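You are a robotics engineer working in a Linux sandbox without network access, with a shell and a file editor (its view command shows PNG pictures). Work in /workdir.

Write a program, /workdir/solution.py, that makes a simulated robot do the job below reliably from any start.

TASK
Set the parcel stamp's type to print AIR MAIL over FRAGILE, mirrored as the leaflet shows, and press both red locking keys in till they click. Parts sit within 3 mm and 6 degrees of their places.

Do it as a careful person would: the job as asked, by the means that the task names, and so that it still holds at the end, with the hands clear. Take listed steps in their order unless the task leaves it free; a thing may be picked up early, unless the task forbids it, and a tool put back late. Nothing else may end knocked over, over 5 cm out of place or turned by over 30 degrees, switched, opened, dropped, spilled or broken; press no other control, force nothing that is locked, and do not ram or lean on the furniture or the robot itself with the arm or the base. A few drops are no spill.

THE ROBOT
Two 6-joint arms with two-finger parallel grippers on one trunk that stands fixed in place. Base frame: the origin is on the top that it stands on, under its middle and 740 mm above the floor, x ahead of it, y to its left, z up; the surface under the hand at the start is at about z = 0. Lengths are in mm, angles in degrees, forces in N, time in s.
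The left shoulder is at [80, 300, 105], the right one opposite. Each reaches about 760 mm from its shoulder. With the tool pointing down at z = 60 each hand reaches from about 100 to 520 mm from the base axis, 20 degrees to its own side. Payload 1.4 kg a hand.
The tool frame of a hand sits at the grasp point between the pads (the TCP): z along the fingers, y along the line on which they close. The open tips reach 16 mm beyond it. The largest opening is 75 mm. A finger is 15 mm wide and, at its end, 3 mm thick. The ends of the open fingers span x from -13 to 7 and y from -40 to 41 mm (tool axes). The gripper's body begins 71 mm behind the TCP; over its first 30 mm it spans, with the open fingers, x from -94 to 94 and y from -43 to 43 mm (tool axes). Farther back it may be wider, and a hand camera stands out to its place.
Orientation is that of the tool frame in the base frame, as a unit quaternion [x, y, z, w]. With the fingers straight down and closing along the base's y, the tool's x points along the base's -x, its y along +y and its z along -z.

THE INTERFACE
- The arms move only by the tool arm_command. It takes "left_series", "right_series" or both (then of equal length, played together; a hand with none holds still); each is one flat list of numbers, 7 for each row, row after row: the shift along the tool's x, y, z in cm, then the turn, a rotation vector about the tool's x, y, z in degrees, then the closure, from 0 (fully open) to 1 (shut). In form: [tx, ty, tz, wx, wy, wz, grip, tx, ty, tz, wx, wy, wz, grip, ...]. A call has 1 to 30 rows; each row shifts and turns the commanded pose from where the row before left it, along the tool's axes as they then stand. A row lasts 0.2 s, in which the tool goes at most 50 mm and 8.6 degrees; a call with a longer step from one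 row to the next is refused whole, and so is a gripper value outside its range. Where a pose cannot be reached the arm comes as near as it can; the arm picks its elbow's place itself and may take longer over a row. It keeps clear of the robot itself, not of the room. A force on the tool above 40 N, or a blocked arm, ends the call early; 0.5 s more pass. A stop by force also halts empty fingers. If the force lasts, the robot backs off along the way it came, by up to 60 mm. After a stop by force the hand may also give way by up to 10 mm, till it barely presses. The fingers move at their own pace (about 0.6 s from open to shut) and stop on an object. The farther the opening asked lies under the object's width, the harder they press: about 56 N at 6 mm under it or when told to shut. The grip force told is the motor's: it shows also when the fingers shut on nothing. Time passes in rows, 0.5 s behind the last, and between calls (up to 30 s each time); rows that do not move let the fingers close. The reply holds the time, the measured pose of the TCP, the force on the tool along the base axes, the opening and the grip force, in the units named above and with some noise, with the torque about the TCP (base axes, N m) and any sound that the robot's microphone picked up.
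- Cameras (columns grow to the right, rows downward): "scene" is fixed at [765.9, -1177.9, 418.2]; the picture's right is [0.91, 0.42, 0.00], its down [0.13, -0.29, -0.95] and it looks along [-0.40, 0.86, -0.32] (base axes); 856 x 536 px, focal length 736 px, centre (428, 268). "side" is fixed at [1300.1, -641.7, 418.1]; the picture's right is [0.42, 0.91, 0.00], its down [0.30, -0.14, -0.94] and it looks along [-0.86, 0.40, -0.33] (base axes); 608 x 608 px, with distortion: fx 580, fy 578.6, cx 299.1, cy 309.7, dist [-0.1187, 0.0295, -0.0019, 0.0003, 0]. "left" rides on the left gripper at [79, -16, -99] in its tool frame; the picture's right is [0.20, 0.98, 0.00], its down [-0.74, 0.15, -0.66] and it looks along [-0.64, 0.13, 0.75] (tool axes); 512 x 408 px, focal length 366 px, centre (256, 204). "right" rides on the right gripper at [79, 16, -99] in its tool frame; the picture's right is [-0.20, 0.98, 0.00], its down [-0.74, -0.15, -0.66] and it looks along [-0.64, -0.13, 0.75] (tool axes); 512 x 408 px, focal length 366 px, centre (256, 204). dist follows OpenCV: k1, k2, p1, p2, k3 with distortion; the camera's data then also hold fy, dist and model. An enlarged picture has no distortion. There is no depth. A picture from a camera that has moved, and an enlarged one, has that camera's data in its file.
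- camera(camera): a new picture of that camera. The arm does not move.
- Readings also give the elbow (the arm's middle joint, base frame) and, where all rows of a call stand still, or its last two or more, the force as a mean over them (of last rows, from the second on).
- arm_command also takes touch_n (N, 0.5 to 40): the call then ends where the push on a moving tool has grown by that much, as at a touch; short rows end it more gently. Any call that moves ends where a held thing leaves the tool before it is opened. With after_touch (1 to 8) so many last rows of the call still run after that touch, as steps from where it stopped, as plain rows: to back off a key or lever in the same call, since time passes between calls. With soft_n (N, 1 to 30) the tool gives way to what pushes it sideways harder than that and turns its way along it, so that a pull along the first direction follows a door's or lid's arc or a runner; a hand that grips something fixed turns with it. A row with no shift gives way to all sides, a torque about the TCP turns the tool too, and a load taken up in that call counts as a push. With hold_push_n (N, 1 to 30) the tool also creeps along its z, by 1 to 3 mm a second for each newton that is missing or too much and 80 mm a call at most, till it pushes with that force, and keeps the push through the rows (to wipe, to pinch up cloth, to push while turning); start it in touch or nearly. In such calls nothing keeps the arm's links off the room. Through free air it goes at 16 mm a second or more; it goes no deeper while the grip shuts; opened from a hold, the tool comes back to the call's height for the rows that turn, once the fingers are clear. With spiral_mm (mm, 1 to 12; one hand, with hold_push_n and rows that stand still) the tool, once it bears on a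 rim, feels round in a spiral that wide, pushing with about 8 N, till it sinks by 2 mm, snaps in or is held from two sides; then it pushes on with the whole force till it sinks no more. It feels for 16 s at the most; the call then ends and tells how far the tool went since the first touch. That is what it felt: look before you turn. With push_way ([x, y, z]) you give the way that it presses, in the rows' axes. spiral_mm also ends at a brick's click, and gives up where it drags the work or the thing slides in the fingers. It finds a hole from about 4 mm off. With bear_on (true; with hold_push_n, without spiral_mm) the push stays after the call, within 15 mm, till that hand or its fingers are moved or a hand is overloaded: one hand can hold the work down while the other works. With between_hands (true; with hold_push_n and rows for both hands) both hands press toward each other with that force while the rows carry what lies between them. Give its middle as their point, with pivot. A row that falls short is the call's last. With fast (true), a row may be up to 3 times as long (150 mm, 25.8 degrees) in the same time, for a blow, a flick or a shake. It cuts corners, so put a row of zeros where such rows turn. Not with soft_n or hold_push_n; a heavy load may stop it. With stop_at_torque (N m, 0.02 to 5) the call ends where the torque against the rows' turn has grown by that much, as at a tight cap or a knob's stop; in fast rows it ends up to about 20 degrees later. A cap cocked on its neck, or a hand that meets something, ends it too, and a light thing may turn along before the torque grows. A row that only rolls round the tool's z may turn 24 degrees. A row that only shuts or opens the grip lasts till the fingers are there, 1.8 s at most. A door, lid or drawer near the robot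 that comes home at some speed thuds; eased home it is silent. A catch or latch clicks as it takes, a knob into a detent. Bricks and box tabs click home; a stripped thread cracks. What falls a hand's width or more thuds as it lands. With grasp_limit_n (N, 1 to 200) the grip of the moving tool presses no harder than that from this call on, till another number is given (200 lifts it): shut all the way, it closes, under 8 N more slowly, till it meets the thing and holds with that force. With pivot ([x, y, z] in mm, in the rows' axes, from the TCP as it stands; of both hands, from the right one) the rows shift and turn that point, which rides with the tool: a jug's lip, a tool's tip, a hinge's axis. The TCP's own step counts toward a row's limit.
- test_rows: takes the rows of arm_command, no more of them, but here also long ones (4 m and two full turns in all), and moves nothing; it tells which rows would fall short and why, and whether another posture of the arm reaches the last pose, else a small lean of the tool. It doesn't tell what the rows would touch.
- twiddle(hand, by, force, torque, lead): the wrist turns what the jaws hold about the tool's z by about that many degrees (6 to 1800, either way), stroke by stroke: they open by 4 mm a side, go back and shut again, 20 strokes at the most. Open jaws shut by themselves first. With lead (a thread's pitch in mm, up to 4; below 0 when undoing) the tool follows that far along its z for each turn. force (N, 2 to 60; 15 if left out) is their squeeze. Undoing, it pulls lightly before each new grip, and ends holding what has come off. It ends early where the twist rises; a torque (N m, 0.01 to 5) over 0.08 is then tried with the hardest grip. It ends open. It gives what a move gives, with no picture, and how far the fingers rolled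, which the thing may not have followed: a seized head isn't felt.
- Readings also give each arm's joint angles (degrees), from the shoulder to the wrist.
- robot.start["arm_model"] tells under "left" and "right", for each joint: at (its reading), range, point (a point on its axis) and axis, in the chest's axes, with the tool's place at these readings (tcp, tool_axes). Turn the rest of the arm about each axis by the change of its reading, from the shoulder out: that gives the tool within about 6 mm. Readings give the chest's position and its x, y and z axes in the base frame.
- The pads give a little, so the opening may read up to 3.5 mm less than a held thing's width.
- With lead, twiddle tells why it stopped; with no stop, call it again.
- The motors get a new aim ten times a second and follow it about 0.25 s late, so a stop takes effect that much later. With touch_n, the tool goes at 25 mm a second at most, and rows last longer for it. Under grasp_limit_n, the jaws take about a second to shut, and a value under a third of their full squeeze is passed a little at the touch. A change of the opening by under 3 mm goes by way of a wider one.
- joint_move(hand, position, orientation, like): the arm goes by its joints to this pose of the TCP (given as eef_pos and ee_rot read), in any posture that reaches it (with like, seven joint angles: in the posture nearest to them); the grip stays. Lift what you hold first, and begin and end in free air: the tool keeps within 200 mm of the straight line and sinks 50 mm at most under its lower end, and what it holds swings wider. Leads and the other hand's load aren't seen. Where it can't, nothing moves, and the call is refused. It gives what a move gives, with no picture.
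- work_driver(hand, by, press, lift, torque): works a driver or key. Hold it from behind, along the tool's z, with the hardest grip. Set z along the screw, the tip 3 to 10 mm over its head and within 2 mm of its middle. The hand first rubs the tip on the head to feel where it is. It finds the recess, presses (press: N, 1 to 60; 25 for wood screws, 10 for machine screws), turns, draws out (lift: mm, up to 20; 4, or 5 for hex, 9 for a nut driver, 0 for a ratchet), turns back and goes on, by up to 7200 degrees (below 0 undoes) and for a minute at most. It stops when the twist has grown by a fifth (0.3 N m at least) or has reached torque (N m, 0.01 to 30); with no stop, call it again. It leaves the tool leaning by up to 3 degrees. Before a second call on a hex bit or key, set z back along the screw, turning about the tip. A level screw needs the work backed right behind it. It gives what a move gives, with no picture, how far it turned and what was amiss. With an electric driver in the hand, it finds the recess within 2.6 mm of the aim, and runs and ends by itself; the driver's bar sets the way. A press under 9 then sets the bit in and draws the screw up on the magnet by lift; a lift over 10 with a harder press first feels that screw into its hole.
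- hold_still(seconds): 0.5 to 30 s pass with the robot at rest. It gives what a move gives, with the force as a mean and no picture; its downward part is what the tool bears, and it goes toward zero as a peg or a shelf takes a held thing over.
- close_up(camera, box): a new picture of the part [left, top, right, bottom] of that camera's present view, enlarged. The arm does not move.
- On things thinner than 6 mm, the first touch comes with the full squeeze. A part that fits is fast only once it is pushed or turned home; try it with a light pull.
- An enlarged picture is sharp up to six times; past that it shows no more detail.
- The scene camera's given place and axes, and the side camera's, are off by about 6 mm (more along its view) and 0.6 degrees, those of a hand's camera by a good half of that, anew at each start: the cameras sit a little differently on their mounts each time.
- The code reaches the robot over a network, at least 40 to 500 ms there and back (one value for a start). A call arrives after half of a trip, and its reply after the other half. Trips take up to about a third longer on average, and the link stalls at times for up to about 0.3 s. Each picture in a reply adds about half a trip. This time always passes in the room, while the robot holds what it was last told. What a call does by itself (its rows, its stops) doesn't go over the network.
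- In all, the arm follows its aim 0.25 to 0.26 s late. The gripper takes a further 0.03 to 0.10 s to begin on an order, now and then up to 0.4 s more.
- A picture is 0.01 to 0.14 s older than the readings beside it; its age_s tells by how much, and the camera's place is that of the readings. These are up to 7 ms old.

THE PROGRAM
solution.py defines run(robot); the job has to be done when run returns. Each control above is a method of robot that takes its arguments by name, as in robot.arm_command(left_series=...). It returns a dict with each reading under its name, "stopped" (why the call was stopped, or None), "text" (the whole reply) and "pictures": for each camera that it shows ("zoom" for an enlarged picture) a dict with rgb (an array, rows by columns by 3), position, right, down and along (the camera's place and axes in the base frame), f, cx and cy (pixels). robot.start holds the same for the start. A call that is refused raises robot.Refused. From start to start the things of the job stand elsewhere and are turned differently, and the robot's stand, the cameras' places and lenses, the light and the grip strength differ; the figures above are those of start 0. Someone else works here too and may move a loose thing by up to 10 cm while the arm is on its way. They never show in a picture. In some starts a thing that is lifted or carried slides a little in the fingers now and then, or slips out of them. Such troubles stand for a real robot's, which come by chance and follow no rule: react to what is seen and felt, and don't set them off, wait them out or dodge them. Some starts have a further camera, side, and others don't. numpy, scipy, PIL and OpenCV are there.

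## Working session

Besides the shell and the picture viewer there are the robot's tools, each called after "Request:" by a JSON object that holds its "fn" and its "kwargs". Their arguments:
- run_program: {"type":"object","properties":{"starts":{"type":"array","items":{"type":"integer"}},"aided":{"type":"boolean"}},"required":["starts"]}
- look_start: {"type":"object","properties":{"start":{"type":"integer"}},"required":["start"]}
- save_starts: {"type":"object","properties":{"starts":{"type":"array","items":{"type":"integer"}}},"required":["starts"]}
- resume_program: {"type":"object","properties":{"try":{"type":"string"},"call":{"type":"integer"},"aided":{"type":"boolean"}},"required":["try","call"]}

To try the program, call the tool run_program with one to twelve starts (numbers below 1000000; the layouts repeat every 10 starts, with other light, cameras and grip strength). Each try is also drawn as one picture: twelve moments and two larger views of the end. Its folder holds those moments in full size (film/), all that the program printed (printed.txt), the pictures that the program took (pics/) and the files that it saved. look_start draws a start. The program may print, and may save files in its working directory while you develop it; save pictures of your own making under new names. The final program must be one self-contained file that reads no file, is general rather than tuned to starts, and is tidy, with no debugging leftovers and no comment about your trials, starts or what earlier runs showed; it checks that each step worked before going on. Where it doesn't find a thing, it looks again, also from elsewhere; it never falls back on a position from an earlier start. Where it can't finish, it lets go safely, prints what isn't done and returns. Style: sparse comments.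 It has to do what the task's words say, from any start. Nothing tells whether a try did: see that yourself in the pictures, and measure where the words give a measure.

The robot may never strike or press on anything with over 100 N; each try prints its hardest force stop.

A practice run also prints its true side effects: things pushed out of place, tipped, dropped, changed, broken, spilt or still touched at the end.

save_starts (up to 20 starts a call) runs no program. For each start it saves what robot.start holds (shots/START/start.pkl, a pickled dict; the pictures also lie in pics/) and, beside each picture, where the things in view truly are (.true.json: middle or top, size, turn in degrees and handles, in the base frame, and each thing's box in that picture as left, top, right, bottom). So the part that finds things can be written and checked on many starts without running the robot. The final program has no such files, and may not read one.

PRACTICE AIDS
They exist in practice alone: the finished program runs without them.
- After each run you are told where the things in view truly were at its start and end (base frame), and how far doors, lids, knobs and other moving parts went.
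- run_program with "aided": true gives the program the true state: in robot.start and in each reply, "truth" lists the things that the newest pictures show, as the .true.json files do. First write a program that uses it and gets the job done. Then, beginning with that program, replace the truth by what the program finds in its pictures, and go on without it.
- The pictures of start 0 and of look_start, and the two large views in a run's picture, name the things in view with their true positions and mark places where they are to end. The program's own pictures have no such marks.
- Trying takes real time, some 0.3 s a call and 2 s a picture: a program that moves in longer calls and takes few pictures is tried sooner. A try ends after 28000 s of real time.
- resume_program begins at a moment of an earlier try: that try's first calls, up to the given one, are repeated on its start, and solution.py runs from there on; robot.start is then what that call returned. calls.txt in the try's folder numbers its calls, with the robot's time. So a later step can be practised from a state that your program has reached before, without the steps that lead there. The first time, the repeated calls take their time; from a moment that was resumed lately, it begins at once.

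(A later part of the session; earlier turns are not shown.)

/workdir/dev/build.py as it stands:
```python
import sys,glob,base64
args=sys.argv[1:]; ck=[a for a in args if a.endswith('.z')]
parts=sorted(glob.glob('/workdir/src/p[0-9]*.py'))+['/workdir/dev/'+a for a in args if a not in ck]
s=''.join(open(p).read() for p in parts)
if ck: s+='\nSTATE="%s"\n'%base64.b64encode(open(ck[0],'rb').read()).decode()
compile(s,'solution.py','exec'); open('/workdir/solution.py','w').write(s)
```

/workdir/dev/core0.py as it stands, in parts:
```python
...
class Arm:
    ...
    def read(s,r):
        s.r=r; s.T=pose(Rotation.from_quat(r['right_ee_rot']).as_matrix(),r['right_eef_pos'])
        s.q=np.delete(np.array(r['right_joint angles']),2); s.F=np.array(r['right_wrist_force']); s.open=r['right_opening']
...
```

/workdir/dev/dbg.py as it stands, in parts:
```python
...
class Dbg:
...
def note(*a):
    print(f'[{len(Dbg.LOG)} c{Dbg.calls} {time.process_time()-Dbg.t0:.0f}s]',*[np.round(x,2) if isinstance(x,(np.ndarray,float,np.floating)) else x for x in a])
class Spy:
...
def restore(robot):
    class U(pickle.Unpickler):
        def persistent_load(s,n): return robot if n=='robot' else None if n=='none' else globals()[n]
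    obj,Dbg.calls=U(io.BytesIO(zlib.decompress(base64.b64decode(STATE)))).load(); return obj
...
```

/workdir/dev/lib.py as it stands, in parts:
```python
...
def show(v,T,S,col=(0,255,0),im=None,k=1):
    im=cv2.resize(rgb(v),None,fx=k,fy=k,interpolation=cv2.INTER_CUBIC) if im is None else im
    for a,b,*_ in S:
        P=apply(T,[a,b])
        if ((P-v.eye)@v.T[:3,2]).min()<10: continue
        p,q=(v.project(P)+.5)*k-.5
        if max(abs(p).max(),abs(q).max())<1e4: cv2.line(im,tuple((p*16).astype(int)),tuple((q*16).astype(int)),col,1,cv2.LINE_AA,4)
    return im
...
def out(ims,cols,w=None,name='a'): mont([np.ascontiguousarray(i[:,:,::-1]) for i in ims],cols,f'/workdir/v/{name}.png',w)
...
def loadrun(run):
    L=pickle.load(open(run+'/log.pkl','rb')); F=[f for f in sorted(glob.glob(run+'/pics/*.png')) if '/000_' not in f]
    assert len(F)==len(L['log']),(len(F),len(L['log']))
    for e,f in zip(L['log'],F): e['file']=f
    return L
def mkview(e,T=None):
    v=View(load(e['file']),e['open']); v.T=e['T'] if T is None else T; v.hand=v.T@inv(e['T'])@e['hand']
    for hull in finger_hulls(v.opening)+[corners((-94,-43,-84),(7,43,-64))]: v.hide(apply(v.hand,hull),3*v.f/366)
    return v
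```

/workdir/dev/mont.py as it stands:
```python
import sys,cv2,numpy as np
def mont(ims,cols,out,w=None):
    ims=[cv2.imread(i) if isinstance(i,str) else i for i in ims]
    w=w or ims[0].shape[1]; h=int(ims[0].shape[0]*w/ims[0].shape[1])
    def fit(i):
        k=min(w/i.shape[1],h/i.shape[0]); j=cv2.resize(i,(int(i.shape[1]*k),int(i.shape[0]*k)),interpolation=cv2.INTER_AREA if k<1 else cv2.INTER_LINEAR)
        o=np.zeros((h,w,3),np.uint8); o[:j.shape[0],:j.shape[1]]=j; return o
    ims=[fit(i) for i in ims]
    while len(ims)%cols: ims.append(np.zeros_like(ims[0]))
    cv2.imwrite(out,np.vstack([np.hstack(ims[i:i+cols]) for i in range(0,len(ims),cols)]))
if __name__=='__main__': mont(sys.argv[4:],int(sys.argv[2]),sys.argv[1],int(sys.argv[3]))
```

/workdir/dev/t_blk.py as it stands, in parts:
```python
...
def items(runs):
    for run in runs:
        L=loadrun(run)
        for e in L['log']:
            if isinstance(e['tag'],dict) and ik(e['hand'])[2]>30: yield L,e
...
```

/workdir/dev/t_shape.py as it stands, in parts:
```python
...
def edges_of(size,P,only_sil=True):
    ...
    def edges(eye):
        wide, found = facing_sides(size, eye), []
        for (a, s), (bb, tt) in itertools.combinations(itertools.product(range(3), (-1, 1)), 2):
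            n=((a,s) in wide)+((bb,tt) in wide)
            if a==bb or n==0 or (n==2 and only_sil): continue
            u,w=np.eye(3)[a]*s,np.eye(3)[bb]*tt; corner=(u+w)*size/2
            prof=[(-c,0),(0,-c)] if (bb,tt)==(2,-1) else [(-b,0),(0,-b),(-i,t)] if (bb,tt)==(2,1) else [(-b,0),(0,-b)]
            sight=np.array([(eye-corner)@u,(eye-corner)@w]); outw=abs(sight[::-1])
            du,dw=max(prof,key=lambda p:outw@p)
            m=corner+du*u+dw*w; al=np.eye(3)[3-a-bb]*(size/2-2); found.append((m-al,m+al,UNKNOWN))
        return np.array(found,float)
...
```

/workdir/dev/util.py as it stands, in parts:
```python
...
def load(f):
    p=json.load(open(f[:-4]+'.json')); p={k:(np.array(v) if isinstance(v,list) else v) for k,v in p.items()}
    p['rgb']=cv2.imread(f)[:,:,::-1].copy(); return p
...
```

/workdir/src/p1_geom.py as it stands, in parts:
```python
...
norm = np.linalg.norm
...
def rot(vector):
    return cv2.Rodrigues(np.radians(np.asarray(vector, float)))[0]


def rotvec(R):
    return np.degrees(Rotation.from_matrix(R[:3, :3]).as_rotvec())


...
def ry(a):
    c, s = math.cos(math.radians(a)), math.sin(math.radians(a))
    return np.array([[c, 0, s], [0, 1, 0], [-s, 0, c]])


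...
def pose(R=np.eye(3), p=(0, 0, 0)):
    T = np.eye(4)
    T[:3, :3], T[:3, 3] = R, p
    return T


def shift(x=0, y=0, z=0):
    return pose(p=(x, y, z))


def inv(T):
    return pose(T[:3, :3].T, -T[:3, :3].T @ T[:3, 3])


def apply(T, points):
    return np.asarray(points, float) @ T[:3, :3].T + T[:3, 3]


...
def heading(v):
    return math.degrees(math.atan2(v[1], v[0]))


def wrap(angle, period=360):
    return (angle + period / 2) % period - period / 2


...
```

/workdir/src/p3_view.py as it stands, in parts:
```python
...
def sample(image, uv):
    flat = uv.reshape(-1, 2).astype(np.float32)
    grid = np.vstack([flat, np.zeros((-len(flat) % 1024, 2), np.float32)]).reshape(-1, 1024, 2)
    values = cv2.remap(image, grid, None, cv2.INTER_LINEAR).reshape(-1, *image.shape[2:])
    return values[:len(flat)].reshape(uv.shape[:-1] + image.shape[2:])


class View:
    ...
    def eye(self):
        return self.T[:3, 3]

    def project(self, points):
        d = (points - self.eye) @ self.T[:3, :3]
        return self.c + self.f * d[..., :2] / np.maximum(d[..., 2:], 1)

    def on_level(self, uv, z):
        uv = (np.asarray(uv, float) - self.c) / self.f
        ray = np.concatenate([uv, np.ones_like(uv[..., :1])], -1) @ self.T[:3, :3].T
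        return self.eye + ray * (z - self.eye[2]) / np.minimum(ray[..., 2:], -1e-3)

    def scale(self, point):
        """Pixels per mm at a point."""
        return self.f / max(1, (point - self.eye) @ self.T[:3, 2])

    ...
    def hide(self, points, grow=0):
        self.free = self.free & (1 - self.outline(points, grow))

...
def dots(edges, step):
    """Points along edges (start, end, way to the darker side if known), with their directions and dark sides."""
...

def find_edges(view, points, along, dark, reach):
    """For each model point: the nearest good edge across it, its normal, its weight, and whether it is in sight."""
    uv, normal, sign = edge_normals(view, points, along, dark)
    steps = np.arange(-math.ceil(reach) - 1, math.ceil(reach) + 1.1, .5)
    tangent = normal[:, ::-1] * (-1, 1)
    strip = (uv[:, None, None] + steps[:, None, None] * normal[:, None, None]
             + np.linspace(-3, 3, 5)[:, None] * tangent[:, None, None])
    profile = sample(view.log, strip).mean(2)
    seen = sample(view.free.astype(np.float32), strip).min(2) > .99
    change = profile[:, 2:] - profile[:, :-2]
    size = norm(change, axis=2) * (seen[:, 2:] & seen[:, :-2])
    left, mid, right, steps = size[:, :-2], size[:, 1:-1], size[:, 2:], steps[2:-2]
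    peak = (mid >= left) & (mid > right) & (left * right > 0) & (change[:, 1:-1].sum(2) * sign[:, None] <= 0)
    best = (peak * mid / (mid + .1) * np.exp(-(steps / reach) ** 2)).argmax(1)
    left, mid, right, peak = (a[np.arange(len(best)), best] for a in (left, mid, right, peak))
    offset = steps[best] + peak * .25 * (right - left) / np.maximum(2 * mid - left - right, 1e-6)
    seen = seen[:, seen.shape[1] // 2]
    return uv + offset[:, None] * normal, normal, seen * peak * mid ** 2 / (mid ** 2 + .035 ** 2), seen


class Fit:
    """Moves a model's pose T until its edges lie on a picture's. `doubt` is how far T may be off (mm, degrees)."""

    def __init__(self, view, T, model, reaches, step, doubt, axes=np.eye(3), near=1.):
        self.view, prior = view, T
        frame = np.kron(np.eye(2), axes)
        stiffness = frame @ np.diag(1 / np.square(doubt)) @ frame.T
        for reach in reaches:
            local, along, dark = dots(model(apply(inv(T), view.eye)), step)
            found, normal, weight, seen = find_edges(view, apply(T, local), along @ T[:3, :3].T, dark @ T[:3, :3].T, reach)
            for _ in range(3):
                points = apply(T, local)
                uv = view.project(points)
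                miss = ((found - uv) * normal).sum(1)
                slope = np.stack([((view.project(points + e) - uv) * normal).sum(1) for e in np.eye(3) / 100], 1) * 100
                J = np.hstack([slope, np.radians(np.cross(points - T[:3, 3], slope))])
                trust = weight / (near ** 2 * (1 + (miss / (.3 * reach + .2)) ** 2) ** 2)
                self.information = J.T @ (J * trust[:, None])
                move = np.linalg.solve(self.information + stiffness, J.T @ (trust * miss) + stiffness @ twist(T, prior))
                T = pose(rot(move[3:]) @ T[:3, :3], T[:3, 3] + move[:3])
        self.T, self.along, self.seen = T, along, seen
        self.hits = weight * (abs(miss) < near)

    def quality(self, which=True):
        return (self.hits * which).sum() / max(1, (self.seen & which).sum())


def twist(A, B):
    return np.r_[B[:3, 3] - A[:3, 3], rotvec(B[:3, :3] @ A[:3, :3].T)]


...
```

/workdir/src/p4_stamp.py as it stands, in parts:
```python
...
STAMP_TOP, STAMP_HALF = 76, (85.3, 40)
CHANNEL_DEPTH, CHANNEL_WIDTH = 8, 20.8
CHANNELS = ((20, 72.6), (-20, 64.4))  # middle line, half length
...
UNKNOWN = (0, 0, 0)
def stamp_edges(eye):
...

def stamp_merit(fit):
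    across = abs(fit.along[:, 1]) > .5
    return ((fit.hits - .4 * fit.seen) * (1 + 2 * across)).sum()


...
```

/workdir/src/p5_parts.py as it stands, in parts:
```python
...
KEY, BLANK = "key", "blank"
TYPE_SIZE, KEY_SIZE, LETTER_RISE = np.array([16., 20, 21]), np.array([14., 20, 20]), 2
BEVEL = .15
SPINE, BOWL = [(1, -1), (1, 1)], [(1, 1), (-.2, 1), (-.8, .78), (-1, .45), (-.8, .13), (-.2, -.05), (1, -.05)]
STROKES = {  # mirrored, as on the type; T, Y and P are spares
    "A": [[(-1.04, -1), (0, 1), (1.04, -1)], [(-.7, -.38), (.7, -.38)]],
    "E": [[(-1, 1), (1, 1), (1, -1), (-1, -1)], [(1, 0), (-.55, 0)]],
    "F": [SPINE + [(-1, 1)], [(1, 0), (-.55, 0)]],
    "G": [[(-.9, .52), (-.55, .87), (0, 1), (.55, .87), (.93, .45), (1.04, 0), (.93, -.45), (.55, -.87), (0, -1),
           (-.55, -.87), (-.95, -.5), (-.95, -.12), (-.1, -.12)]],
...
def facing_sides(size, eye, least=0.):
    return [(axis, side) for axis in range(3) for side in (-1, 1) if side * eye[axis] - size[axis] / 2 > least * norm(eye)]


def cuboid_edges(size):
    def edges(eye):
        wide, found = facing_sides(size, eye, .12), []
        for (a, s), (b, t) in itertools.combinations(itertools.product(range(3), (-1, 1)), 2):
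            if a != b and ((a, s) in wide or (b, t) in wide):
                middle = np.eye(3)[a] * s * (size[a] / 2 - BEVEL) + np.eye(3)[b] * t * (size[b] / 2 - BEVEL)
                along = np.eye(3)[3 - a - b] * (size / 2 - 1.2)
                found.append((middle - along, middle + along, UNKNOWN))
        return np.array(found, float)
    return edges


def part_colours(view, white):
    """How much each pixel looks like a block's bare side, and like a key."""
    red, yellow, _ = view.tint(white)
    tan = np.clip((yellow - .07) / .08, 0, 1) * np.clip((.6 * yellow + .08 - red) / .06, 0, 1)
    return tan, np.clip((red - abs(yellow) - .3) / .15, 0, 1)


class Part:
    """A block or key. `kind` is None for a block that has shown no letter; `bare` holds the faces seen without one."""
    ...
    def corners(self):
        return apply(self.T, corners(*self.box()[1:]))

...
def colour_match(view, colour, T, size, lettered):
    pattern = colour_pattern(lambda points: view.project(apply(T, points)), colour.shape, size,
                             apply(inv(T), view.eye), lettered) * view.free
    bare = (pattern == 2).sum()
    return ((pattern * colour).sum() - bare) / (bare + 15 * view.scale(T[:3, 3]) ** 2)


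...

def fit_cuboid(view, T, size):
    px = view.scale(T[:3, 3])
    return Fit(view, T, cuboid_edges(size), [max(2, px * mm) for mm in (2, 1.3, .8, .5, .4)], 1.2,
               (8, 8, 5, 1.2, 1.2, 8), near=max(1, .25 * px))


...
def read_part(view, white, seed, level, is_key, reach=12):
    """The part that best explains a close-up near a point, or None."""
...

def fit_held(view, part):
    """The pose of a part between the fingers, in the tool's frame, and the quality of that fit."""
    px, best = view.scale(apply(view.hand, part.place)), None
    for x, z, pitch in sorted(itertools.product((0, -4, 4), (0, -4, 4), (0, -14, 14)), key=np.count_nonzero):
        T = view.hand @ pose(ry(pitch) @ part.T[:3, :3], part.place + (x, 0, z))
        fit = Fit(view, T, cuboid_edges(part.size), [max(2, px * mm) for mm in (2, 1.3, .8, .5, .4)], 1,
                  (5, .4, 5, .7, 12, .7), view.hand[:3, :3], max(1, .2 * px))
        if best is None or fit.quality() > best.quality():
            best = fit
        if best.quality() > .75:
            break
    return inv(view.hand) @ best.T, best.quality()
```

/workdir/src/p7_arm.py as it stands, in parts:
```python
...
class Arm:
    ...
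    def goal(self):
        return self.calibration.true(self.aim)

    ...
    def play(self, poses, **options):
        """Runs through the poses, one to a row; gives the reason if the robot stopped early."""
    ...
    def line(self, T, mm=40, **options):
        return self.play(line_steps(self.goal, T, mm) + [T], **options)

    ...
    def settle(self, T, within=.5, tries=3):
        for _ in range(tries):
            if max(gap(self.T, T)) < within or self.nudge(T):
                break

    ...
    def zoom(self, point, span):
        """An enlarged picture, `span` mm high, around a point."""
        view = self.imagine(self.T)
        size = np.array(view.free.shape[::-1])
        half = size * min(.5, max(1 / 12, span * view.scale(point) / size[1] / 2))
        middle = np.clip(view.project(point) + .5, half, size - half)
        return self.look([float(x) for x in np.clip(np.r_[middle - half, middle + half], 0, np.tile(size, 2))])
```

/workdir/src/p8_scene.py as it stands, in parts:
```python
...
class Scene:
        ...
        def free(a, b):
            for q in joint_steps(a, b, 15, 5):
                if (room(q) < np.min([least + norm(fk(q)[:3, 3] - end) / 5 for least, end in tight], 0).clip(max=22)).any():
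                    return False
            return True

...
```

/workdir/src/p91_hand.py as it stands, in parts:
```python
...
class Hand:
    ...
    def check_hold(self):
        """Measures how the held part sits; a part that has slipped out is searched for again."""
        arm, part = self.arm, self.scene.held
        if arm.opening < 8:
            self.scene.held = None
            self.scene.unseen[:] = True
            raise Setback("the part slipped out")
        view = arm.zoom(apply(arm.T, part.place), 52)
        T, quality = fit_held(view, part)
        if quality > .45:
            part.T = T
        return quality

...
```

```bash
cd /workdir/dev; python3 - <<'E'
p='/workdir/src/p5_parts.py'; s=open(p).read()
s=s.replace("BEVEL = .15\n","BEVEL, FOOT, PLATE = [(-.3, 0), (0, -.3)], [(-1.3, 0), (0, -1.3)], [(0, -.3), (-.35, .35)]  # profiles of edges\n")
a=s.index('def cuboid_edges('); b=s.index('def part_colours(')
s=s[:a]+'''def cuboid_edges(size, lettered):
    def edges(eye):
        wide, found = facing_sides(size, eye, .12), []
        for first, second in itertools.combinations(itertools.product(range(3), (-1, 1)), 2):
            (a, s), (b, t), shown = first, second, (first in wide) + (second in wide)
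            if a != b and shown:
                across = np.eye(3)[[a, b]] * [[s], [t]]
                corner = across.sum(0) * size / 2
                profile = np.array({(2, -1): FOOT, (2, 1): PLATE}.get(second, BEVEL) if lettered else BEVEL)
                outward = abs(across @ (eye - corner))[::-1]
                middle = corner + (profile.mean(0) if shown == 2 else profile[(profile @ outward).argmax()]) @ across
                along = np.eye(3)[3 - a - b] * (size / 2 - 1.5)
                found.append((middle - along, middle + along, UNKNOWN))
        return np.array(found, float)
    return edges


'''+s[b:]
s=s.replace('''def fit_cuboid(view, T, size):
    px = view.scale(T[:3, 3])
    return Fit(view, T, cuboid_edges(size), [''','''def fit_cuboid(view, T, size, lettered):
    px = view.scale(T[:3, 3])
    return Fit(view, T, cuboid_edges(size, lettered), [''').replace("fit_cuboid(view, T, size)\n","fit_cuboid(view, T, size, lettered)\n")
a=s.index('def fit_held(')
s=s[:a]+'''def fit_held(view, part):
    """The pose of a part between the fingers, in the tool's frame, and the quality of that fit."""
    px, best = view.scale(apply(view.hand, part.place)), None
    sight = apply(inv(view.hand), view.eye) - part.place
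    turn = ry(heading(sight[::-2]))
    for across, pitch in sorted(itertools.product((0, -2.5, 2.5, -5, 5), (0, -14, 14)), key=np.count_nonzero):
        T = view.hand @ pose(ry(pitch) @ part.T[:3, :3], part.place + (0, 0, across / turn[0, 2]))
        fit = Fit(view, T, cuboid_edges(part.size, part.kind in STROKES), [max(2, px * mm) for mm in (1.6, 1.1, .7, .5, .4)],
                  1, (4, .5, .4, .5, 8, .5), view.hand[:3, :3] @ turn, max(1, .2 * px))
        if best is None or fit.quality() > best.quality() + .03:
            best = fit
        if best.quality() > .8:
            break
    return inv(view.hand) @ best.T, best.quality()
'''
open(p,'w').write(s)
E
cat > t_hold.py <<'E'
from lib import *
L=loadrun('../runs/015_start0'); ims=[]
for i,g in ((77,[97,-37,15]),(79,[97,-36,14]),(80,None),(82,[123,12,12]),(84,[124,12,13]),(85,None),(87,None),(88,None)):
    e=L['log'][i-1]; v=mkview(e)
    if g: p=read_part(v,L['white'],np.array(g,float),3,0); T=p.T; q=p.score
    else:
        hold=pose(rot([170.6,-.1,-57.1]),[2,0,17]) if i==80 else pose(rot([0.64,-168,0.43]),[0,0,17])
        T,q=fit_held(v,Part('A',hold)); T=v.hand@T
    print(i,T[:3,3],(inv(v.hand)@T)[:3,3],rotvec(T),q)
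    k=52*v.scale(T[:3,3]); k=600/k
    raw=load(e['file'])['rgb']; im=cv2.resize(np.clip((raw/170.)**.7*255,0,255).astype(np.uint8),None,fx=k,fy=k,interpolation=cv2.INTER_CUBIC)
    P=apply(T,dots(cuboid_edges(TYPE_SIZE,True)(apply(inv(T),v.eye)),2)[0])
    for u in (v.project(P)+.5)*k-.5: cv2.circle(im,tuple(u.round().astype(int)),1,(0,255,0),-1)
    c=((v.project(T[:3,3])+.5)*k).astype(int); ims.append(im[max(0,c[1]-190):c[1]+190,c[0]-190:c[0]+190])
out(ims,4,380)
E
OMP_NUM_THREADS=1 python3 t_hold.py
```

```text
77 [ 96.62 -38.18  15.17] [13.41  0.64 61.08] [ -0.58   0.02 -83.8 ] 1.891133449890325
79 [ 97.18 -34.76  12.86] [ 3.48 -2.61 37.3 ] [ 0.78  0.72 95.29] 1.6037505431850172
80 [ 97.47 -55.14  57.32] [ 1.58  0.41 21.24] [ -7.33  -7.36 -84.53] 0.7195221294056285
82 [121.98  12.33  12.93] [-4.65 -0.67 65.66] [  1.1    1.41 -23.53] 1.9123295264699949
84 [122.97  12.33  13.3 ] [-1.98  0.77 27.33] [  0.84   0.57 -24.42] 1.9612127375193444
85 [117.54  14.1   57.82] [ 0.04 -0.75 16.79] [  0.66   1.45 -25.37] 0.8080143175627056
87 [ 442.71 -282.28   91.76] [ 0.85 -0.07 13.51] [  8.29  19.52 -46.05] 0.7612876113580198
88 [ 442.65 -282.07   91.98] [ 1.    0.03 13.26] [  8.71  20.47 -46.01] 0.7828240966796876
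```

View /workdir/v/a.png

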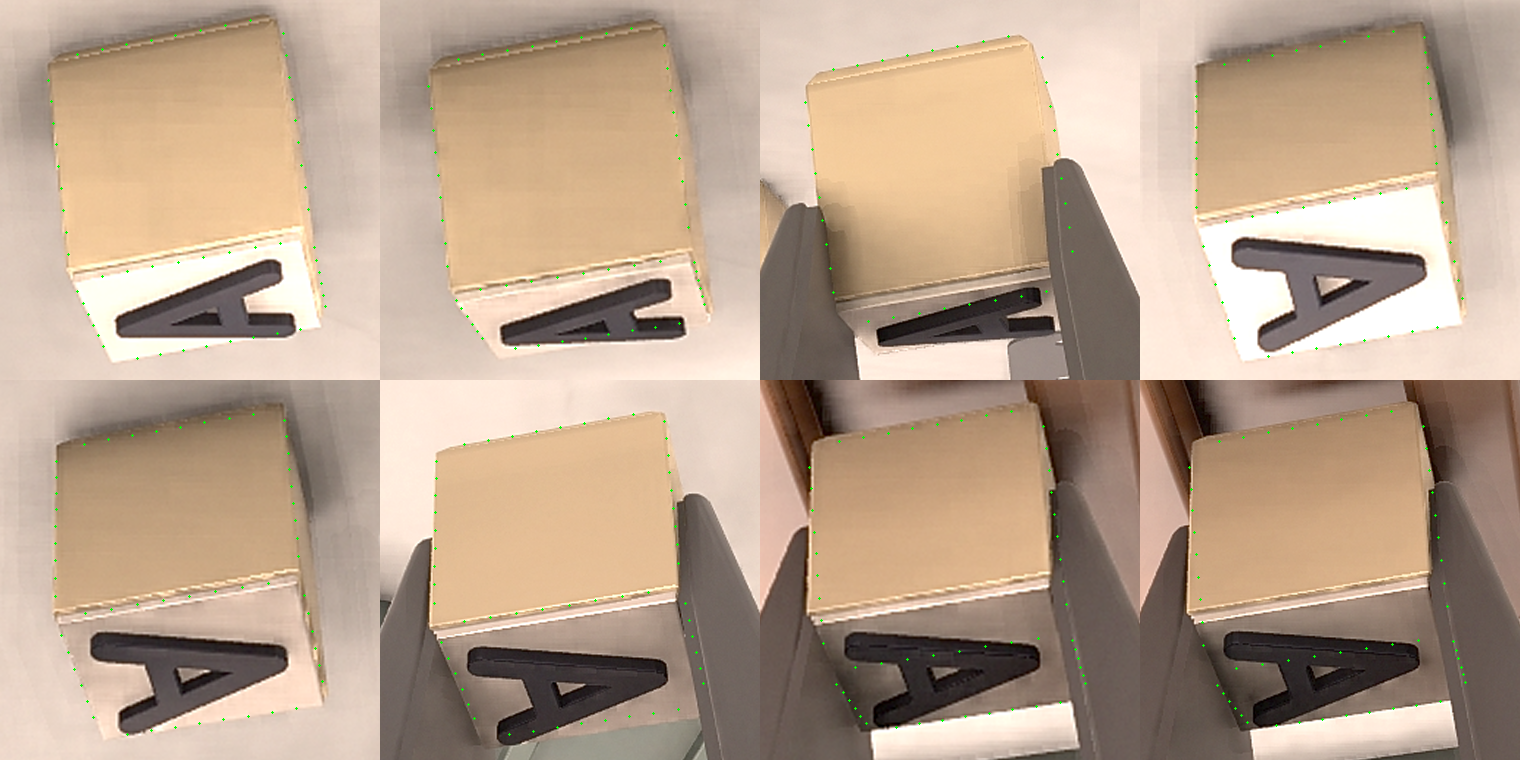

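```bash
cd /workdir/dev; python3 - <<'E'
p='/workdir/src/p3_view.py'; s=open(p).read()
s=s.replace('''def find_edges(view, points, along, dark, reach):
    """For each model point: the nearest good edge across it, its normal, its weight, and whether it is in sight."""
''','''def find_edges(view, points, along, dark, reach, colour=None):
    """For each model point: the nearest good edge across it, its normal, its weight, and whether it is in sight.

    With a colour map, an edge that has a dark side is one where that colour ends, whatever the brightness does."""
''')
s=s.replace('''    size = norm(change, axis=2) * (seen[:, 2:] & seen[:, :-2])
''','''    rise = change.sum(2)
    if colour is not None:
        rise = np.gradient(sample(colour, strip).mean(2), axis=1)[:, 1:-1] + .01 * sign[:, None]
        change[sign != 0] = 2.5 * (change - change.mean(2, keepdims=True))[sign != 0]
    size = norm(change, axis=2) * (seen[:, 2:] & seen[:, :-2])
''').replace("(change[:, 1:-1].sum(2) * sign[:, None] <= 0)","(rise[:, 1:-1] * sign[:, None] <= 0)")
s=s.replace("axes=np.eye(3), near=1.):","axes=np.eye(3), near=1., colour=None):")
s=s.replace('''            found, normal, weight, seen = find_edges(view, apply(T, local), along @ T[:3, :3].T, dark @ T[:3, :3].T, reach)
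''','''            found, normal, weight, seen = find_edges(
                view, apply(T, local), along @ T[:3, :3].T, dark @ T[:3, :3].T, reach, colour)
''')
open(p,'w').write(s)
p='/workdir/src/p5_parts.py'; s=open(p).read()
a=s.index('def cuboid_edges('); b=s.index('def part_colours(')
s=s[:a]+'''def cuboid_edges(size, lettered):
    def edges(eye):
        wide, found = facing_sides(size, eye, .06), []
        for first, second in itertools.combinations(itertools.product(range(3), (-1, 1)), 2):
            (a, s), (b, t), shown = first, second, [first in wide, second in wide]
            if a == b or not any(shown):
                continue
            across = np.eye(3)[[a, b]] * [[s], [t]]
            corner = across.sum(0) * size / 2
            sight = across @ (eye - corner) / norm(across @ (eye - corner))
            profile = np.array({(2, -1): FOOT, (2, 1): PLATE}.get(second, BEVEL) if lettered else BEVEL)
            offset, bare = profile[(profile @ abs(sight[::-1])).argmax()], -across[shown.index(True) - 1] * -1
            if lettered and second == (2, 1) and shown[1]:
                if sight[0] < -.55:
                    continue  # the letter stands out over this edge
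                offset, bare = ((-.3, 0), across[1]) if sight[0] > .15 else (offset, UNKNOWN)
            elif all(shown):
                if abs(sight).min() < .2:
                    continue
                offset, bare = profile.mean(0), UNKNOWN
            along = np.eye(3)[3 - a - b] * (size / 2 - 1.5)
            found.append((corner + offset @ across - along, corner + offset @ across + along, bare))
        return np.array(found, float)
    return edges


'''.replace("-across[shown.index(True) - 1] * -1","across[1 - shown.index(True)]")+s[b:]
s=s.replace('''def fit_cuboid(view, T, size, lettered):
    px = view.scale(T[:3, 3])
    return Fit(view, T, cuboid_edges(size, lettered), [max(2, px * mm) for mm in (2, 1.3, .8, .5, .4)], 1.2,
               (8, 8, 5, 1.2, 1.2, 8), near=max(1, .25 * px))
''','''def fit_cuboid(view, colour, T, size, lettered, doubt=(8, 8, 5, .6, .6, 8), axes=np.eye(3)):
    px = view.scale(T[:3, 3])
    return Fit(view, T, cuboid_edges(size, lettered), [max(2.5, px * mm) for mm in (2.5, 1.6, 1.1, .8, .7)], 1.2,
               doubt, axes, max(1, .3 * px), cv2.GaussianBlur(colour, (0, 0), 1.5))
''').replace("fit_cuboid(view, T, size, lettered)\n","fit_cuboid(view, colour, T, size, lettered)\n")
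a=s.index('def fit_held(')
s=s[:a]+'''def fit_held(view, white, part):
    """The pose of a part between the fingers, in the tool's frame, and how well that explains the picture."""
    colour, lettered, best = part_colours(view, white)[part.kind == KEY], part.kind in STROKES, (0, part.T)
    sight = ry(heading((apply(inv(view.hand), view.eye) - part.place)[::-2]))
    for slide, pitch in sorted(itertools.product((0, -4, 4, -8, 8), (0, -16, 16)), key=np.count_nonzero):
        T = view.hand @ pose(ry(pitch) @ part.T[:3, :3], part.place + (0, 0, slide))
        fit = fit_cuboid(view, colour, T, part.size, lettered, (4, .7, 1, .4, 4, .4), view.hand[:3, :3] @ sight)
        score = fit.quality() + colour_match(view, colour, fit.T, part.size, lettered)
        if score > best[0] + .04:
            best = score, inv(view.hand) @ fit.T
        if score > 1.6:
            break
    return best[::-1]
'''
open(p,'w').write(s)
p='/workdir/src/p91_hand.py'; s=open(p).read()
s=s.replace("fit_held(view, part)","fit_held(view, self.scene.white, part)").replace("if quality > .45:","if quality > 1:")
open(p,'w').write(s)
E
sed -i "s/fit_held(v,Part/fit_held(v,L['white'],Part/" t_hold.py; OMP_NUM_THREADS=1 python3 t_hold.py
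cat > t_z.py <<'E'
from lib import *
from t_blk import items
Z=[]
for L,e in items(sorted(glob.glob('../runs/012_start2?'))):
    t=e['tag']; v=mkview(e); key='key' in t['name']; c=np.array(t['centre'],float); R=[]
    for lev in (0,4):
        p=read_part(v,L['white'],c,lev,key,24); R.append(p)
    print(t['name'][:9],t['tilt'],f'{v.scale(c):.1f}',[p and f"{p.kind} {'xyz'[abs(p.T[2,:3]).argmax()]} {p.score:.2f} z{p.bottom:.1f} {wrap(heading(p.T[:,0])-t['yaw'],180):.0f}" for p in R])
E
OMP_NUM_THREADS=1 python3 t_z.py
```

```text
77 [ 96.84 -36.71  13.84] [13.08  0.22 63.  ] [ -0.49   0.38 -83.85] 1.9085978772026408
79 [ 97.01 -37.04  13.61] [ 4.79 -2.15 35.34] [ 0.41  0.34 94.91] 1.503387439011087
80 [ 97.4  -57.91  59.23] [ 2.58  0.74 18.05] [  3.92   4.92 -84.67] 1.6839939216784487
82 [120.71  13.21  14.33] [-3.46 -0.36 63.97] [  0.67   0.68 -23.74] 1.8010911830664846
84 [121.57  13.38  14.52] [-0.56  1.17 25.79] [  0.82   0.65 -23.67] 1.8549760568524767
85 [117.39  14.25  58.12] [ 0.18 -0.67 16.46] [  0.81   2.11 -25.35] 1.7301171898803336
87 [ 443.31 -283.4    88.97] [ 0.14 -0.4  16.47] [  1.68   4.03 -46.39] 1.5651614814837713
88 [ 441.94 -281.76   91.41] [ 1.81 -0.27 13.7 ] [  1.08   2.54 -46.42] 1.558698088927263
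blank typ 0 5.4 ['None z 1.74 z1.5 1', 'None z 1.74 z1.6 1']
letter r  0 5.4 ['R z 1.81 z2.4 -1', 'R z 1.83 z2.5 -1']
letter i  0 5.4 [None, None]
locking k 0 5.4 ['key z 1.35 z1.1 1', 'key z 1.34 z1.5 0']
letter i  0 5.4 ['I z 1.73 z0.0 -1', 'I z 1.76 z0.6 -1']
letter g  0 5.4 ['G z 1.80 z-1.8 -2', 'G z 1.77 z-0.4 -2']
letter i  0 5.4 ['I z 1.91 z2.2 -0', 'I z 1.92 z2.3 -0']
letter a  0 5.4 ['A z 1.93 z1.9 0', 'A z 1.93 z2.0 0']
letter a  0 5.4 ['A z 1.94 z4.6 0', 'A z 1.94 z4.7 0']
letter e  0 5.4 ['E z 1.87 z6.1 -1', 'E z 1.87 z6.2 -1']
locking k 0 5.5 ['key z 1.37 z2.2 -0', 'key z 1.37 z2.4 0']
letter r  0 5.4 ['R z 1.81 z2.1 0', 'R z 1.81 z2.2 0']
letter l  90 5.4 ['None x 1.57 z2.4 73', 'None x 1.58 z2.5 72']
letter m  90 5.4 ['None x 1.69 z3.9 74', 'None x 1.69 z3.9 74']
blank typ 0 5.4 ['None y 1.77 z5.6 -1', 'None y 1.79 z5.8 -1']
letter i  0 5.4 ['I z 1.79 z2.8 0', 'I z 1.80 z2.9 0']
letter a  0 5.4 ['A z 1.81 z2.4 1', 'A z 1.83 z2.4 1']
letter e  0 5.4 ['E z 1.89 z1.4 1', 'E z 1.89 z1.5 1']
letter g  90 5.4 ['None y 1.61 z3.0 0', 'None z 1.65 z3.8 0']
letter a  0 5.4 ['A z 1.95 z2.6 -0', 'A z 1.95 z2.7 -0']
letter f  0 5.4 ['F z 1.83 z5.3 1', 'F z 1.82 z5.6 1']
locking k 3 5.4 ['key z 1.53 z5.0 1', 'key z 1.52 z5.4 1']
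blank typ 0 5.4 ['None y 1.85 z-0.5 1', 'None y 1.24 z-0.5 -2']
letter l  0 5.4 ['L z 1.83 z0.3 1', 'L z 1.80 z0.5 1']
letter g  0 5.4 ['G z 1.94 z2.6 0', 'G z 1.94 z2.8 0']
letter r  0 5.4 ['R z 1.80 z1.2 -0', 'R z 1.80 z1.3 -0']
letter e  0 5.4 ['E z 1.92 z0.6 0', 'E z 1.92 z1.4 0']
letter i  0 5.4 ['I z 1.94 z1.3 1', 'I z 1.94 z1.4 1']
letter i  0 5.4 ['I z 1.80 z0.9 0', 'I z 1.81 z1.0 0']
letter a  0 5.4 ['A z 1.81 z0.3 1', 'A z 1.81 z0.4 1']
letter a  0 5.4 ['A z 1.92 z3.7 1', 'A z 1.87 z4.0 2']
letter a  0 5.4 ['A z 2.01 z6.5 0', 'A z 2.01 z6.5 0']
```

View /workdir/v/a.png

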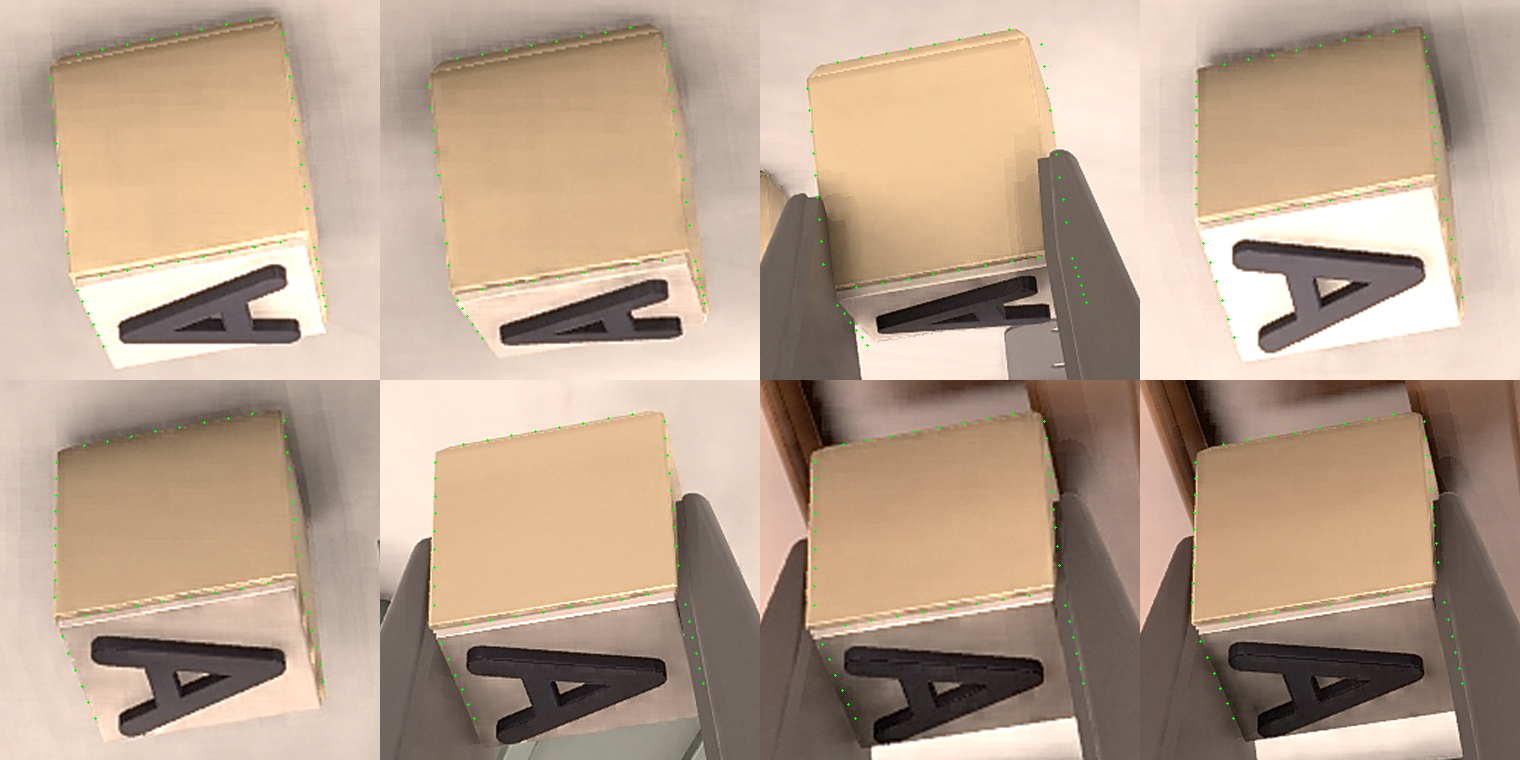

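```bash
cd /workdir/dev; python3 - <<'E'
p='/workdir/src/p5_parts.py'; s=open(p).read()
s=s.replace("facing_sides(size, eye, .06), []","facing_sides(size, eye), []").replace("(4, .7, 1, .4, 4, .4)","(4, .7, 1, .4, 2, .4)")
open(p,'w').write(s)
p='/workdir/src/p4_stamp.py'; s=open(p).read()
s=s.replace('''def stamp_merit(fit):''','''def rail_edges(eye):
    """The stamp as it shows from close by, where the chamfers of its rails stand out."""
    (length, width), edges = STAMP_HALF, []
    walls = [(middle + s * CHANNEL_WIDTH / 2, -s, half) for middle, half in CHANNELS for s in (-1, 1)]
    for y, way, half in walls + [(s * width, s, length) for s in (-1, 1)]:
        lines = [(y - way * CHAMFER, 0, way)]
        if (eye[1] - y) * way > -.6 * eye[2]:
            lines.append((y, -CHAMFER, way * ((eye[1] - y) * way > 0 and half < length)))
        edges += [((-half, y, z), (half, y, z), (0, dark, 0)) for y, z, dark in lines]
    ends = stamp_edges(eye)
    return np.vstack([edges, ends[ends[:, 0, 0] == ends[:, 1, 0]]])


def fit_rails(view, T):
    """The best close fit of the stamp near a pose."""
    px = view.scale(view.on_level(np.array(view.free.shape[::-1]) / 2, STAMP_TOP))
    fits = [Fit(view, T @ shift(0, y, z), rail_edges, [max(2, px * mm) for mm in (1.5, 1, .7, .5)], 2.5,
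                (2, 2, 1.5, .2, .2, .6), T[:3, :3], max(1, .25 * px))
            for y, z in itertools.product((0, -1.6, 1.6, -3.2, 3.2), (0, -3, 3))]
    return max(fits, key=lambda fit: fit.hits.sum())


def stamp_merit(fit):''').replace("CHANNEL_DEPTH, CHANNEL_WIDTH = 8, 20.8","CHANNEL_DEPTH, CHANNEL_WIDTH, CHAMFER = 8, 20.8, 1.5")
open(p,'w').write(s)
E
OMP_NUM_THREADS=1 python3 t_hold.py | cut -c1-100
cat > t_ins.py <<'E'
from lib import *
import lib
L=loadrun('../runs/015_start0'); ims=[]
hold=pose(rot([0.64,-169.83,0.43]),[1.53,-.56,14.13])
for c in (1.1,1.3,1.5,1.7,2):
  lib.CHAMFER=c; ims=[]
  for e in L['log'][85:88]:
    v=mkview(e); p=Part('A',hold); T,q=fit_held(v,L['white'],p); p.T=T
    v.hide(apply(v.hand,p.corners()),v.f/366*2); t0=time.time()
    f=fit_rails(v,L['stamp'])
    rel=inv(f.T)@v.hand@T
    print(c,'stamp',twist(np.eye(4),inv(L['stamp'])@f.T),round(f.quality(),2),f.seen.sum(),'rel',rel[:3,3],round(time.time()-t0,1))
    ims.append(show(v,f.T,rail_edges(apply(inv(f.T),v.eye)),(255,255,0),k=1.5))
  if c==1.5: out(ims[:2],2)
E
OMP_NUM_THREADS=1 python3 t_ins.py
```

```text
77 [ 96.8  -36.65  13.81] [13.06  0.26 63.06] [ -0.71   0.58 -83.18] 2.0143548637056927
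79 [ 96.9  -36.96  13.6 ] [ 4.73 -2.04 35.4 ] [ 0.92  0.81 96.78] 1.687247441203151
80 [ 98.22 -57.59  59.07] [ 2.49 -0.1  18.33] [  3.43   4.32 -84.6 ] 1.6237528207907932
82 [120.48  13.33  14.67] [-3.28 -0.34 63.59] [  0.54   0.64 -24.38] 1.8660081301461673
84 [121.51  13.37  14.57] [-0.52  1.13 25.73] [  0.69   0.68 -24.41] 1.8760053997132473
85 [117.29  14.34  58.27] [ 0.27 -0.64 16.28] [  0.78   1.91 -25.33] 1.7591102997124892
87 [ 441.89 -281.85   91.45] [ 1.77 -0.36 13.66] [  1.1    2.61 -46.37] 1.6260837628809481
88 [ 441.95 -281.9    91.29] [ 1.72 -0.35 13.82] [  1.09   2.54 -46.39] 1.5892497232041718
1.1 stamp [-1.21  0.21  1.69 -0.09  0.04 -0.29] 0.79 295 rel [59.47 20.94 13.88] 0.7
1.1 stamp [-1.04  0.5   1.69 -0.12 -0.06 -0.54] 0.67 214 rel [59.23 20.94 13.74] 0.9
1.1 stamp [-2.77  1.35  3.32  0.01  0.02  0.26] 0.6 88 rel [61.3 19.3 12. ] 1.1
1.3 stamp [-1.19  0.16  1.63 -0.12  0.01 -0.3 ] 0.73 294 rel [59.46 20.99 13.92] 0.9
1.3 stamp [-1.08  0.18  1.58 -0.13 -0.09 -0.31] 0.61 214 rel [59.35 21.03 13.82] 1.1
1.3 stamp [-0.79 -1.13  1.44  0.03 -0.03 -0.02] 0.64 79 rel [59.23 22.09 13.81] 1.0
1.5 stamp [-1.4   0.05  1.78 -0.12 -0.03 -0.26] 0.68 294 rel [59.69 21.06 13.72] 0.6
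1.5 stamp [-1.23  0.02  1.65 -0.09 -0.13 -0.21] 0.61 213 rel [59.55 21.09 13.69] 1.0
1.5 stamp [-1.18  0.09  1.89  0.01 -0.01 -0.21] 0.71 83 rel [59.55 21.06 13.4 ] 1.3
1.7 stamp [-1.83  0.07  2.24 -0.06 -0.04 -0.2 ] 0.73 295 rel [60.14 21.   13.23] 0.6
1.7 stamp [-1.77  0.08  2.23 -0.05 -0.11 -0.19] 0.71 214 rel [60.09 21.03 13.12] 1.1
1.7 stamp [-1.59  0.01  2.25  0.01 -0.   -0.13] 0.75 82 rel [59.98 21.06 13.04] 1.0
2 stamp [-2.49  0.23  3.05  0.05  0.02 -0.2 ] 0.79 292 rel [60.79 20.86 12.44] 0.6
2 stamp [-2.4   0.3   3.15  0.06  0.03 -0.36] 0.61 211 rel [60.63 21.02 12.31] 0.8
2 stamp [-2.21 -0.14  2.86  0.04  0.02  0.01] 0.65 84 rel [60.65 21.07 12.45] 1.0
```

View /workdir/v/a.png

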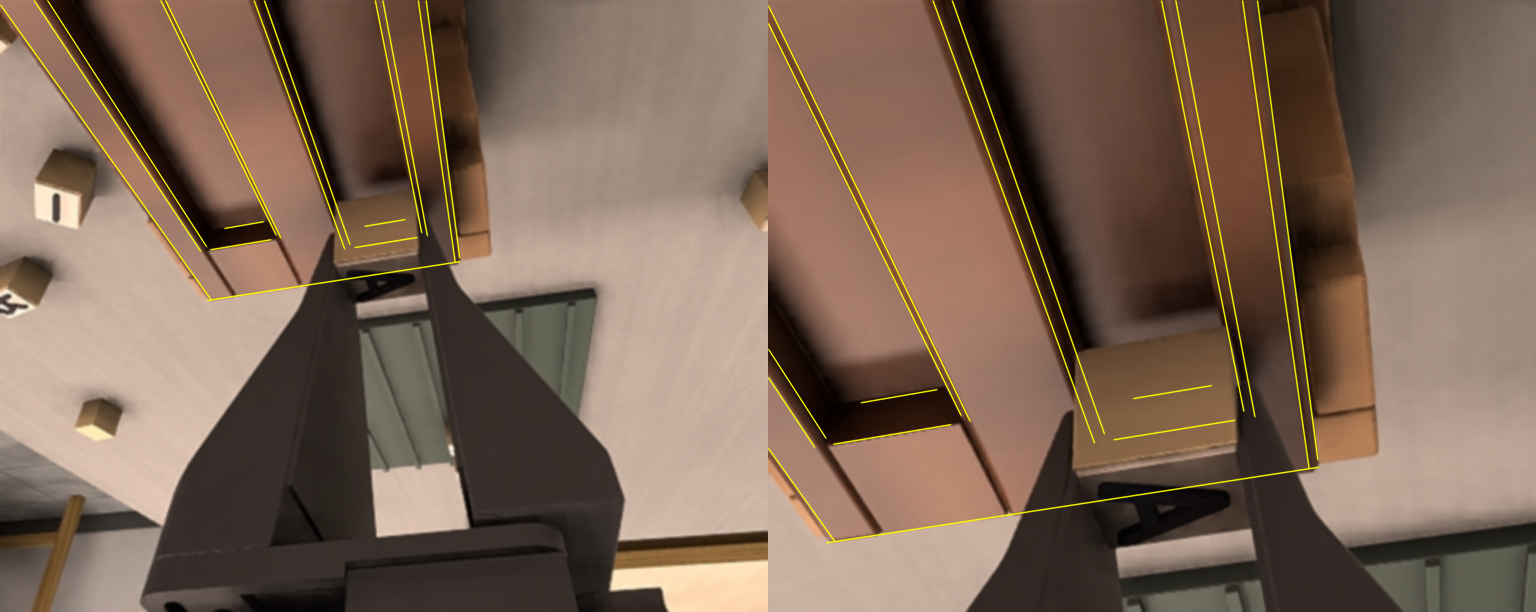

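```bash
cd /workdir/dev; python3 - <<'E'
p='/workdir/src/p4_stamp.py'; s=open(p).read()
s=s.replace('''        lines = [(y - way * CHAMFER, 0, way)]''','''        chamfer = CHAMFERS[abs(y) > 20]
        lines = [(y - way * chamfer, 0, way)]''').replace("(y, -CHAMFER, way","(y, -chamfer, way").replace("CHANNEL_DEPTH, CHANNEL_WIDTH, CHAMFER = 8, 20.8, 1.5","CHANNEL_DEPTH, CHANNEL_WIDTH = 8, 20.8\nCHAMFERS = (2, 1.2)  # of the middle rail and the outer ones")
open(p,'w').write(s)
E
cat > t_ins.py <<'E'
from lib import *
import lib
L=loadrun('../runs/015_start0'); ims=[]
hold=pose(rot([0.64,-169.83,0.43]),[1.53,-.56,14.13]); V=[]
for e in L['log'][85:87]:
    v=mkview(e); p=Part('A',hold); T,q=fit_held(v,L['white'],p); p.T=T
    v.hide(apply(v.hand,p.corners()),v.f/366*2); V.append((v,T))
for w in (20.4,20.8,21.2):
 for c in itertools.product((1.5,2,2.4),(.9,1.2)):
  lib.CHAMFERS=c; lib.CHANNEL_WIDTH=w; R=[]
  for v,T in V:
    f=fit_rails(v,L['stamp']); rel=inv(f.T)@v.hand@T; R+=[round(f.quality(),2),*rel[:3,3].round(1)]
  print(w,c,np.array(R))
E
OMP_NUM_THREADS=1 python3 t_ins.py
```

```text
20.4 (1.5, 0.9) [ 0.57 59.9  21.   13.7   0.64 59.1  21.1  14.2 ]
20.4 (1.5, 1.2) [ 0.71 61.2  20.   12.    0.64 59.1  21.1  14.1 ]
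20.4 (2, 0.9) [ 0.7  59.9  21.2  13.5   0.67 59.7  21.1  13.6 ]
20.4 (2, 1.2) [ 0.85 59.1  21.6  14.4   0.66 59.8  21.1  13.4 ]
20.4 (2.4, 0.9) [ 0.63 60.   21.2  13.5   0.6  59.8  21.1  13.4 ]
20.4 (2.4, 1.2) [ 0.76 59.1  21.6  14.4   0.62 59.7  21.2  13.4 ]
20.8 (1.5, 0.9) [ 0.63 57.2  22.7  16.7   0.53 57.6  21.   15.8 ]
20.8 (1.5, 1.2) [ 0.7  59.5  21.1  13.9   0.54 59.5  21.1  13.8 ]
20.8 (2, 0.9) [ 0.67 59.8  21.1  13.6   0.59 60.3  21.2  12.9 ]
20.8 (2, 1.2) [ 0.78 59.1  21.5  14.4   0.65 59.4  21.5  13.8 ]
20.8 (2.4, 0.9) [ 0.62 57.4  22.8  16.3   0.59 60.3  22.   17.1 ]
20.8 (2.4, 1.2) [ 0.64 57.4  22.8  16.3   0.61 61.2  19.9  12.1 ]
21.2 (1.5, 0.9) [ 0.73 57.   22.6  16.8   0.62 56.6  22.7  16.9 ]
21.2 (1.5, 1.2) [ 0.76 58.   22.1  15.7   0.65 56.9  22.5  16.2 ]
21.2 (2, 0.9) [ 0.71 59.3  21.   14.2   0.57 58.7  21.   14.5 ]
21.2 (2, 1.2) [ 0.68 59.4  21.   14.1   0.52 57.5  22.7  15.9 ]
21.2 (2.4, 0.9) [ 0.71 59.2  21.   14.3   0.63 59.   21.   14.2 ]
21.2 (2.4, 1.2) [ 0.71 59.4  21.   14.2   0.58 59.   21.   14.3 ]
```

```bash
cd /workdir/dev; cat > e12.py <<'E'
def run(robot):
    robot=Spy(robot); h=restore(robot); sc=h.scene; arm=h.arm; Dbg.LOG=[]
    h.check_hold(); S=sc.stamp
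    v=arm.zoom(apply(S,(35,0,0)),125); v.hide(apply(v.hand,sc.held.corners()),5); f=fit_rails(v,S); note(twist(np.eye(4),inv(S)@f.T),f.quality()); S=f.T
    def st(tag):
        P=inv(S)@arm.T@sc.held.T; G=inv(S)@arm.goal@sc.held.T
        note(tag,P[:3,3].round(1),rotvec(P).round(1),'aim',G[:3,3].round(1),'F',(arm.force@S[:3,:3]).round())
    for dy in (0,2.5,-2.5,3.7,-3.7):
        T=S@shift(50,20+dy,2.5)@inv(sc.held.T)
        arm.line(shift(z=13)@T,10); arm.settle(shift(z=12)@T,.6); st(f'dy {dy} hover')
        t=arm.reply['clock']
        r=arm.play([arm.goal]*10,hold_push_n=6,spiral_mm=5,push_way=[float(x) for x in -arm.goal[2,:3]]); st(f'  spiral {r} {arm.reply["clock"]-t:.1f}s')
        print({k:v for k,v in arm.reply.items() if not k.startswith(('left','right','chest','text','pic'))})
        r=arm.play([arm.goal]*2); st('  still')
        arm.aim=arm.told
        arm.line(shift(z=15)@arm.goal,5); st('  up')
    h.check_hold(); note(sc.held.place,rotvec(sc.held.T))
    v=arm.zoom(apply(S,(35,0,0)),125); v.hide(apply(v.hand,sc.held.corners()),5); f=fit_rails(v,S); note(twist(np.eye(4),inv(S)@f.T),f.quality())
E
python3 build.py dbg.py e12.py ../runs/015_start0/ck_0155.z
```

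```text
(no output)
```

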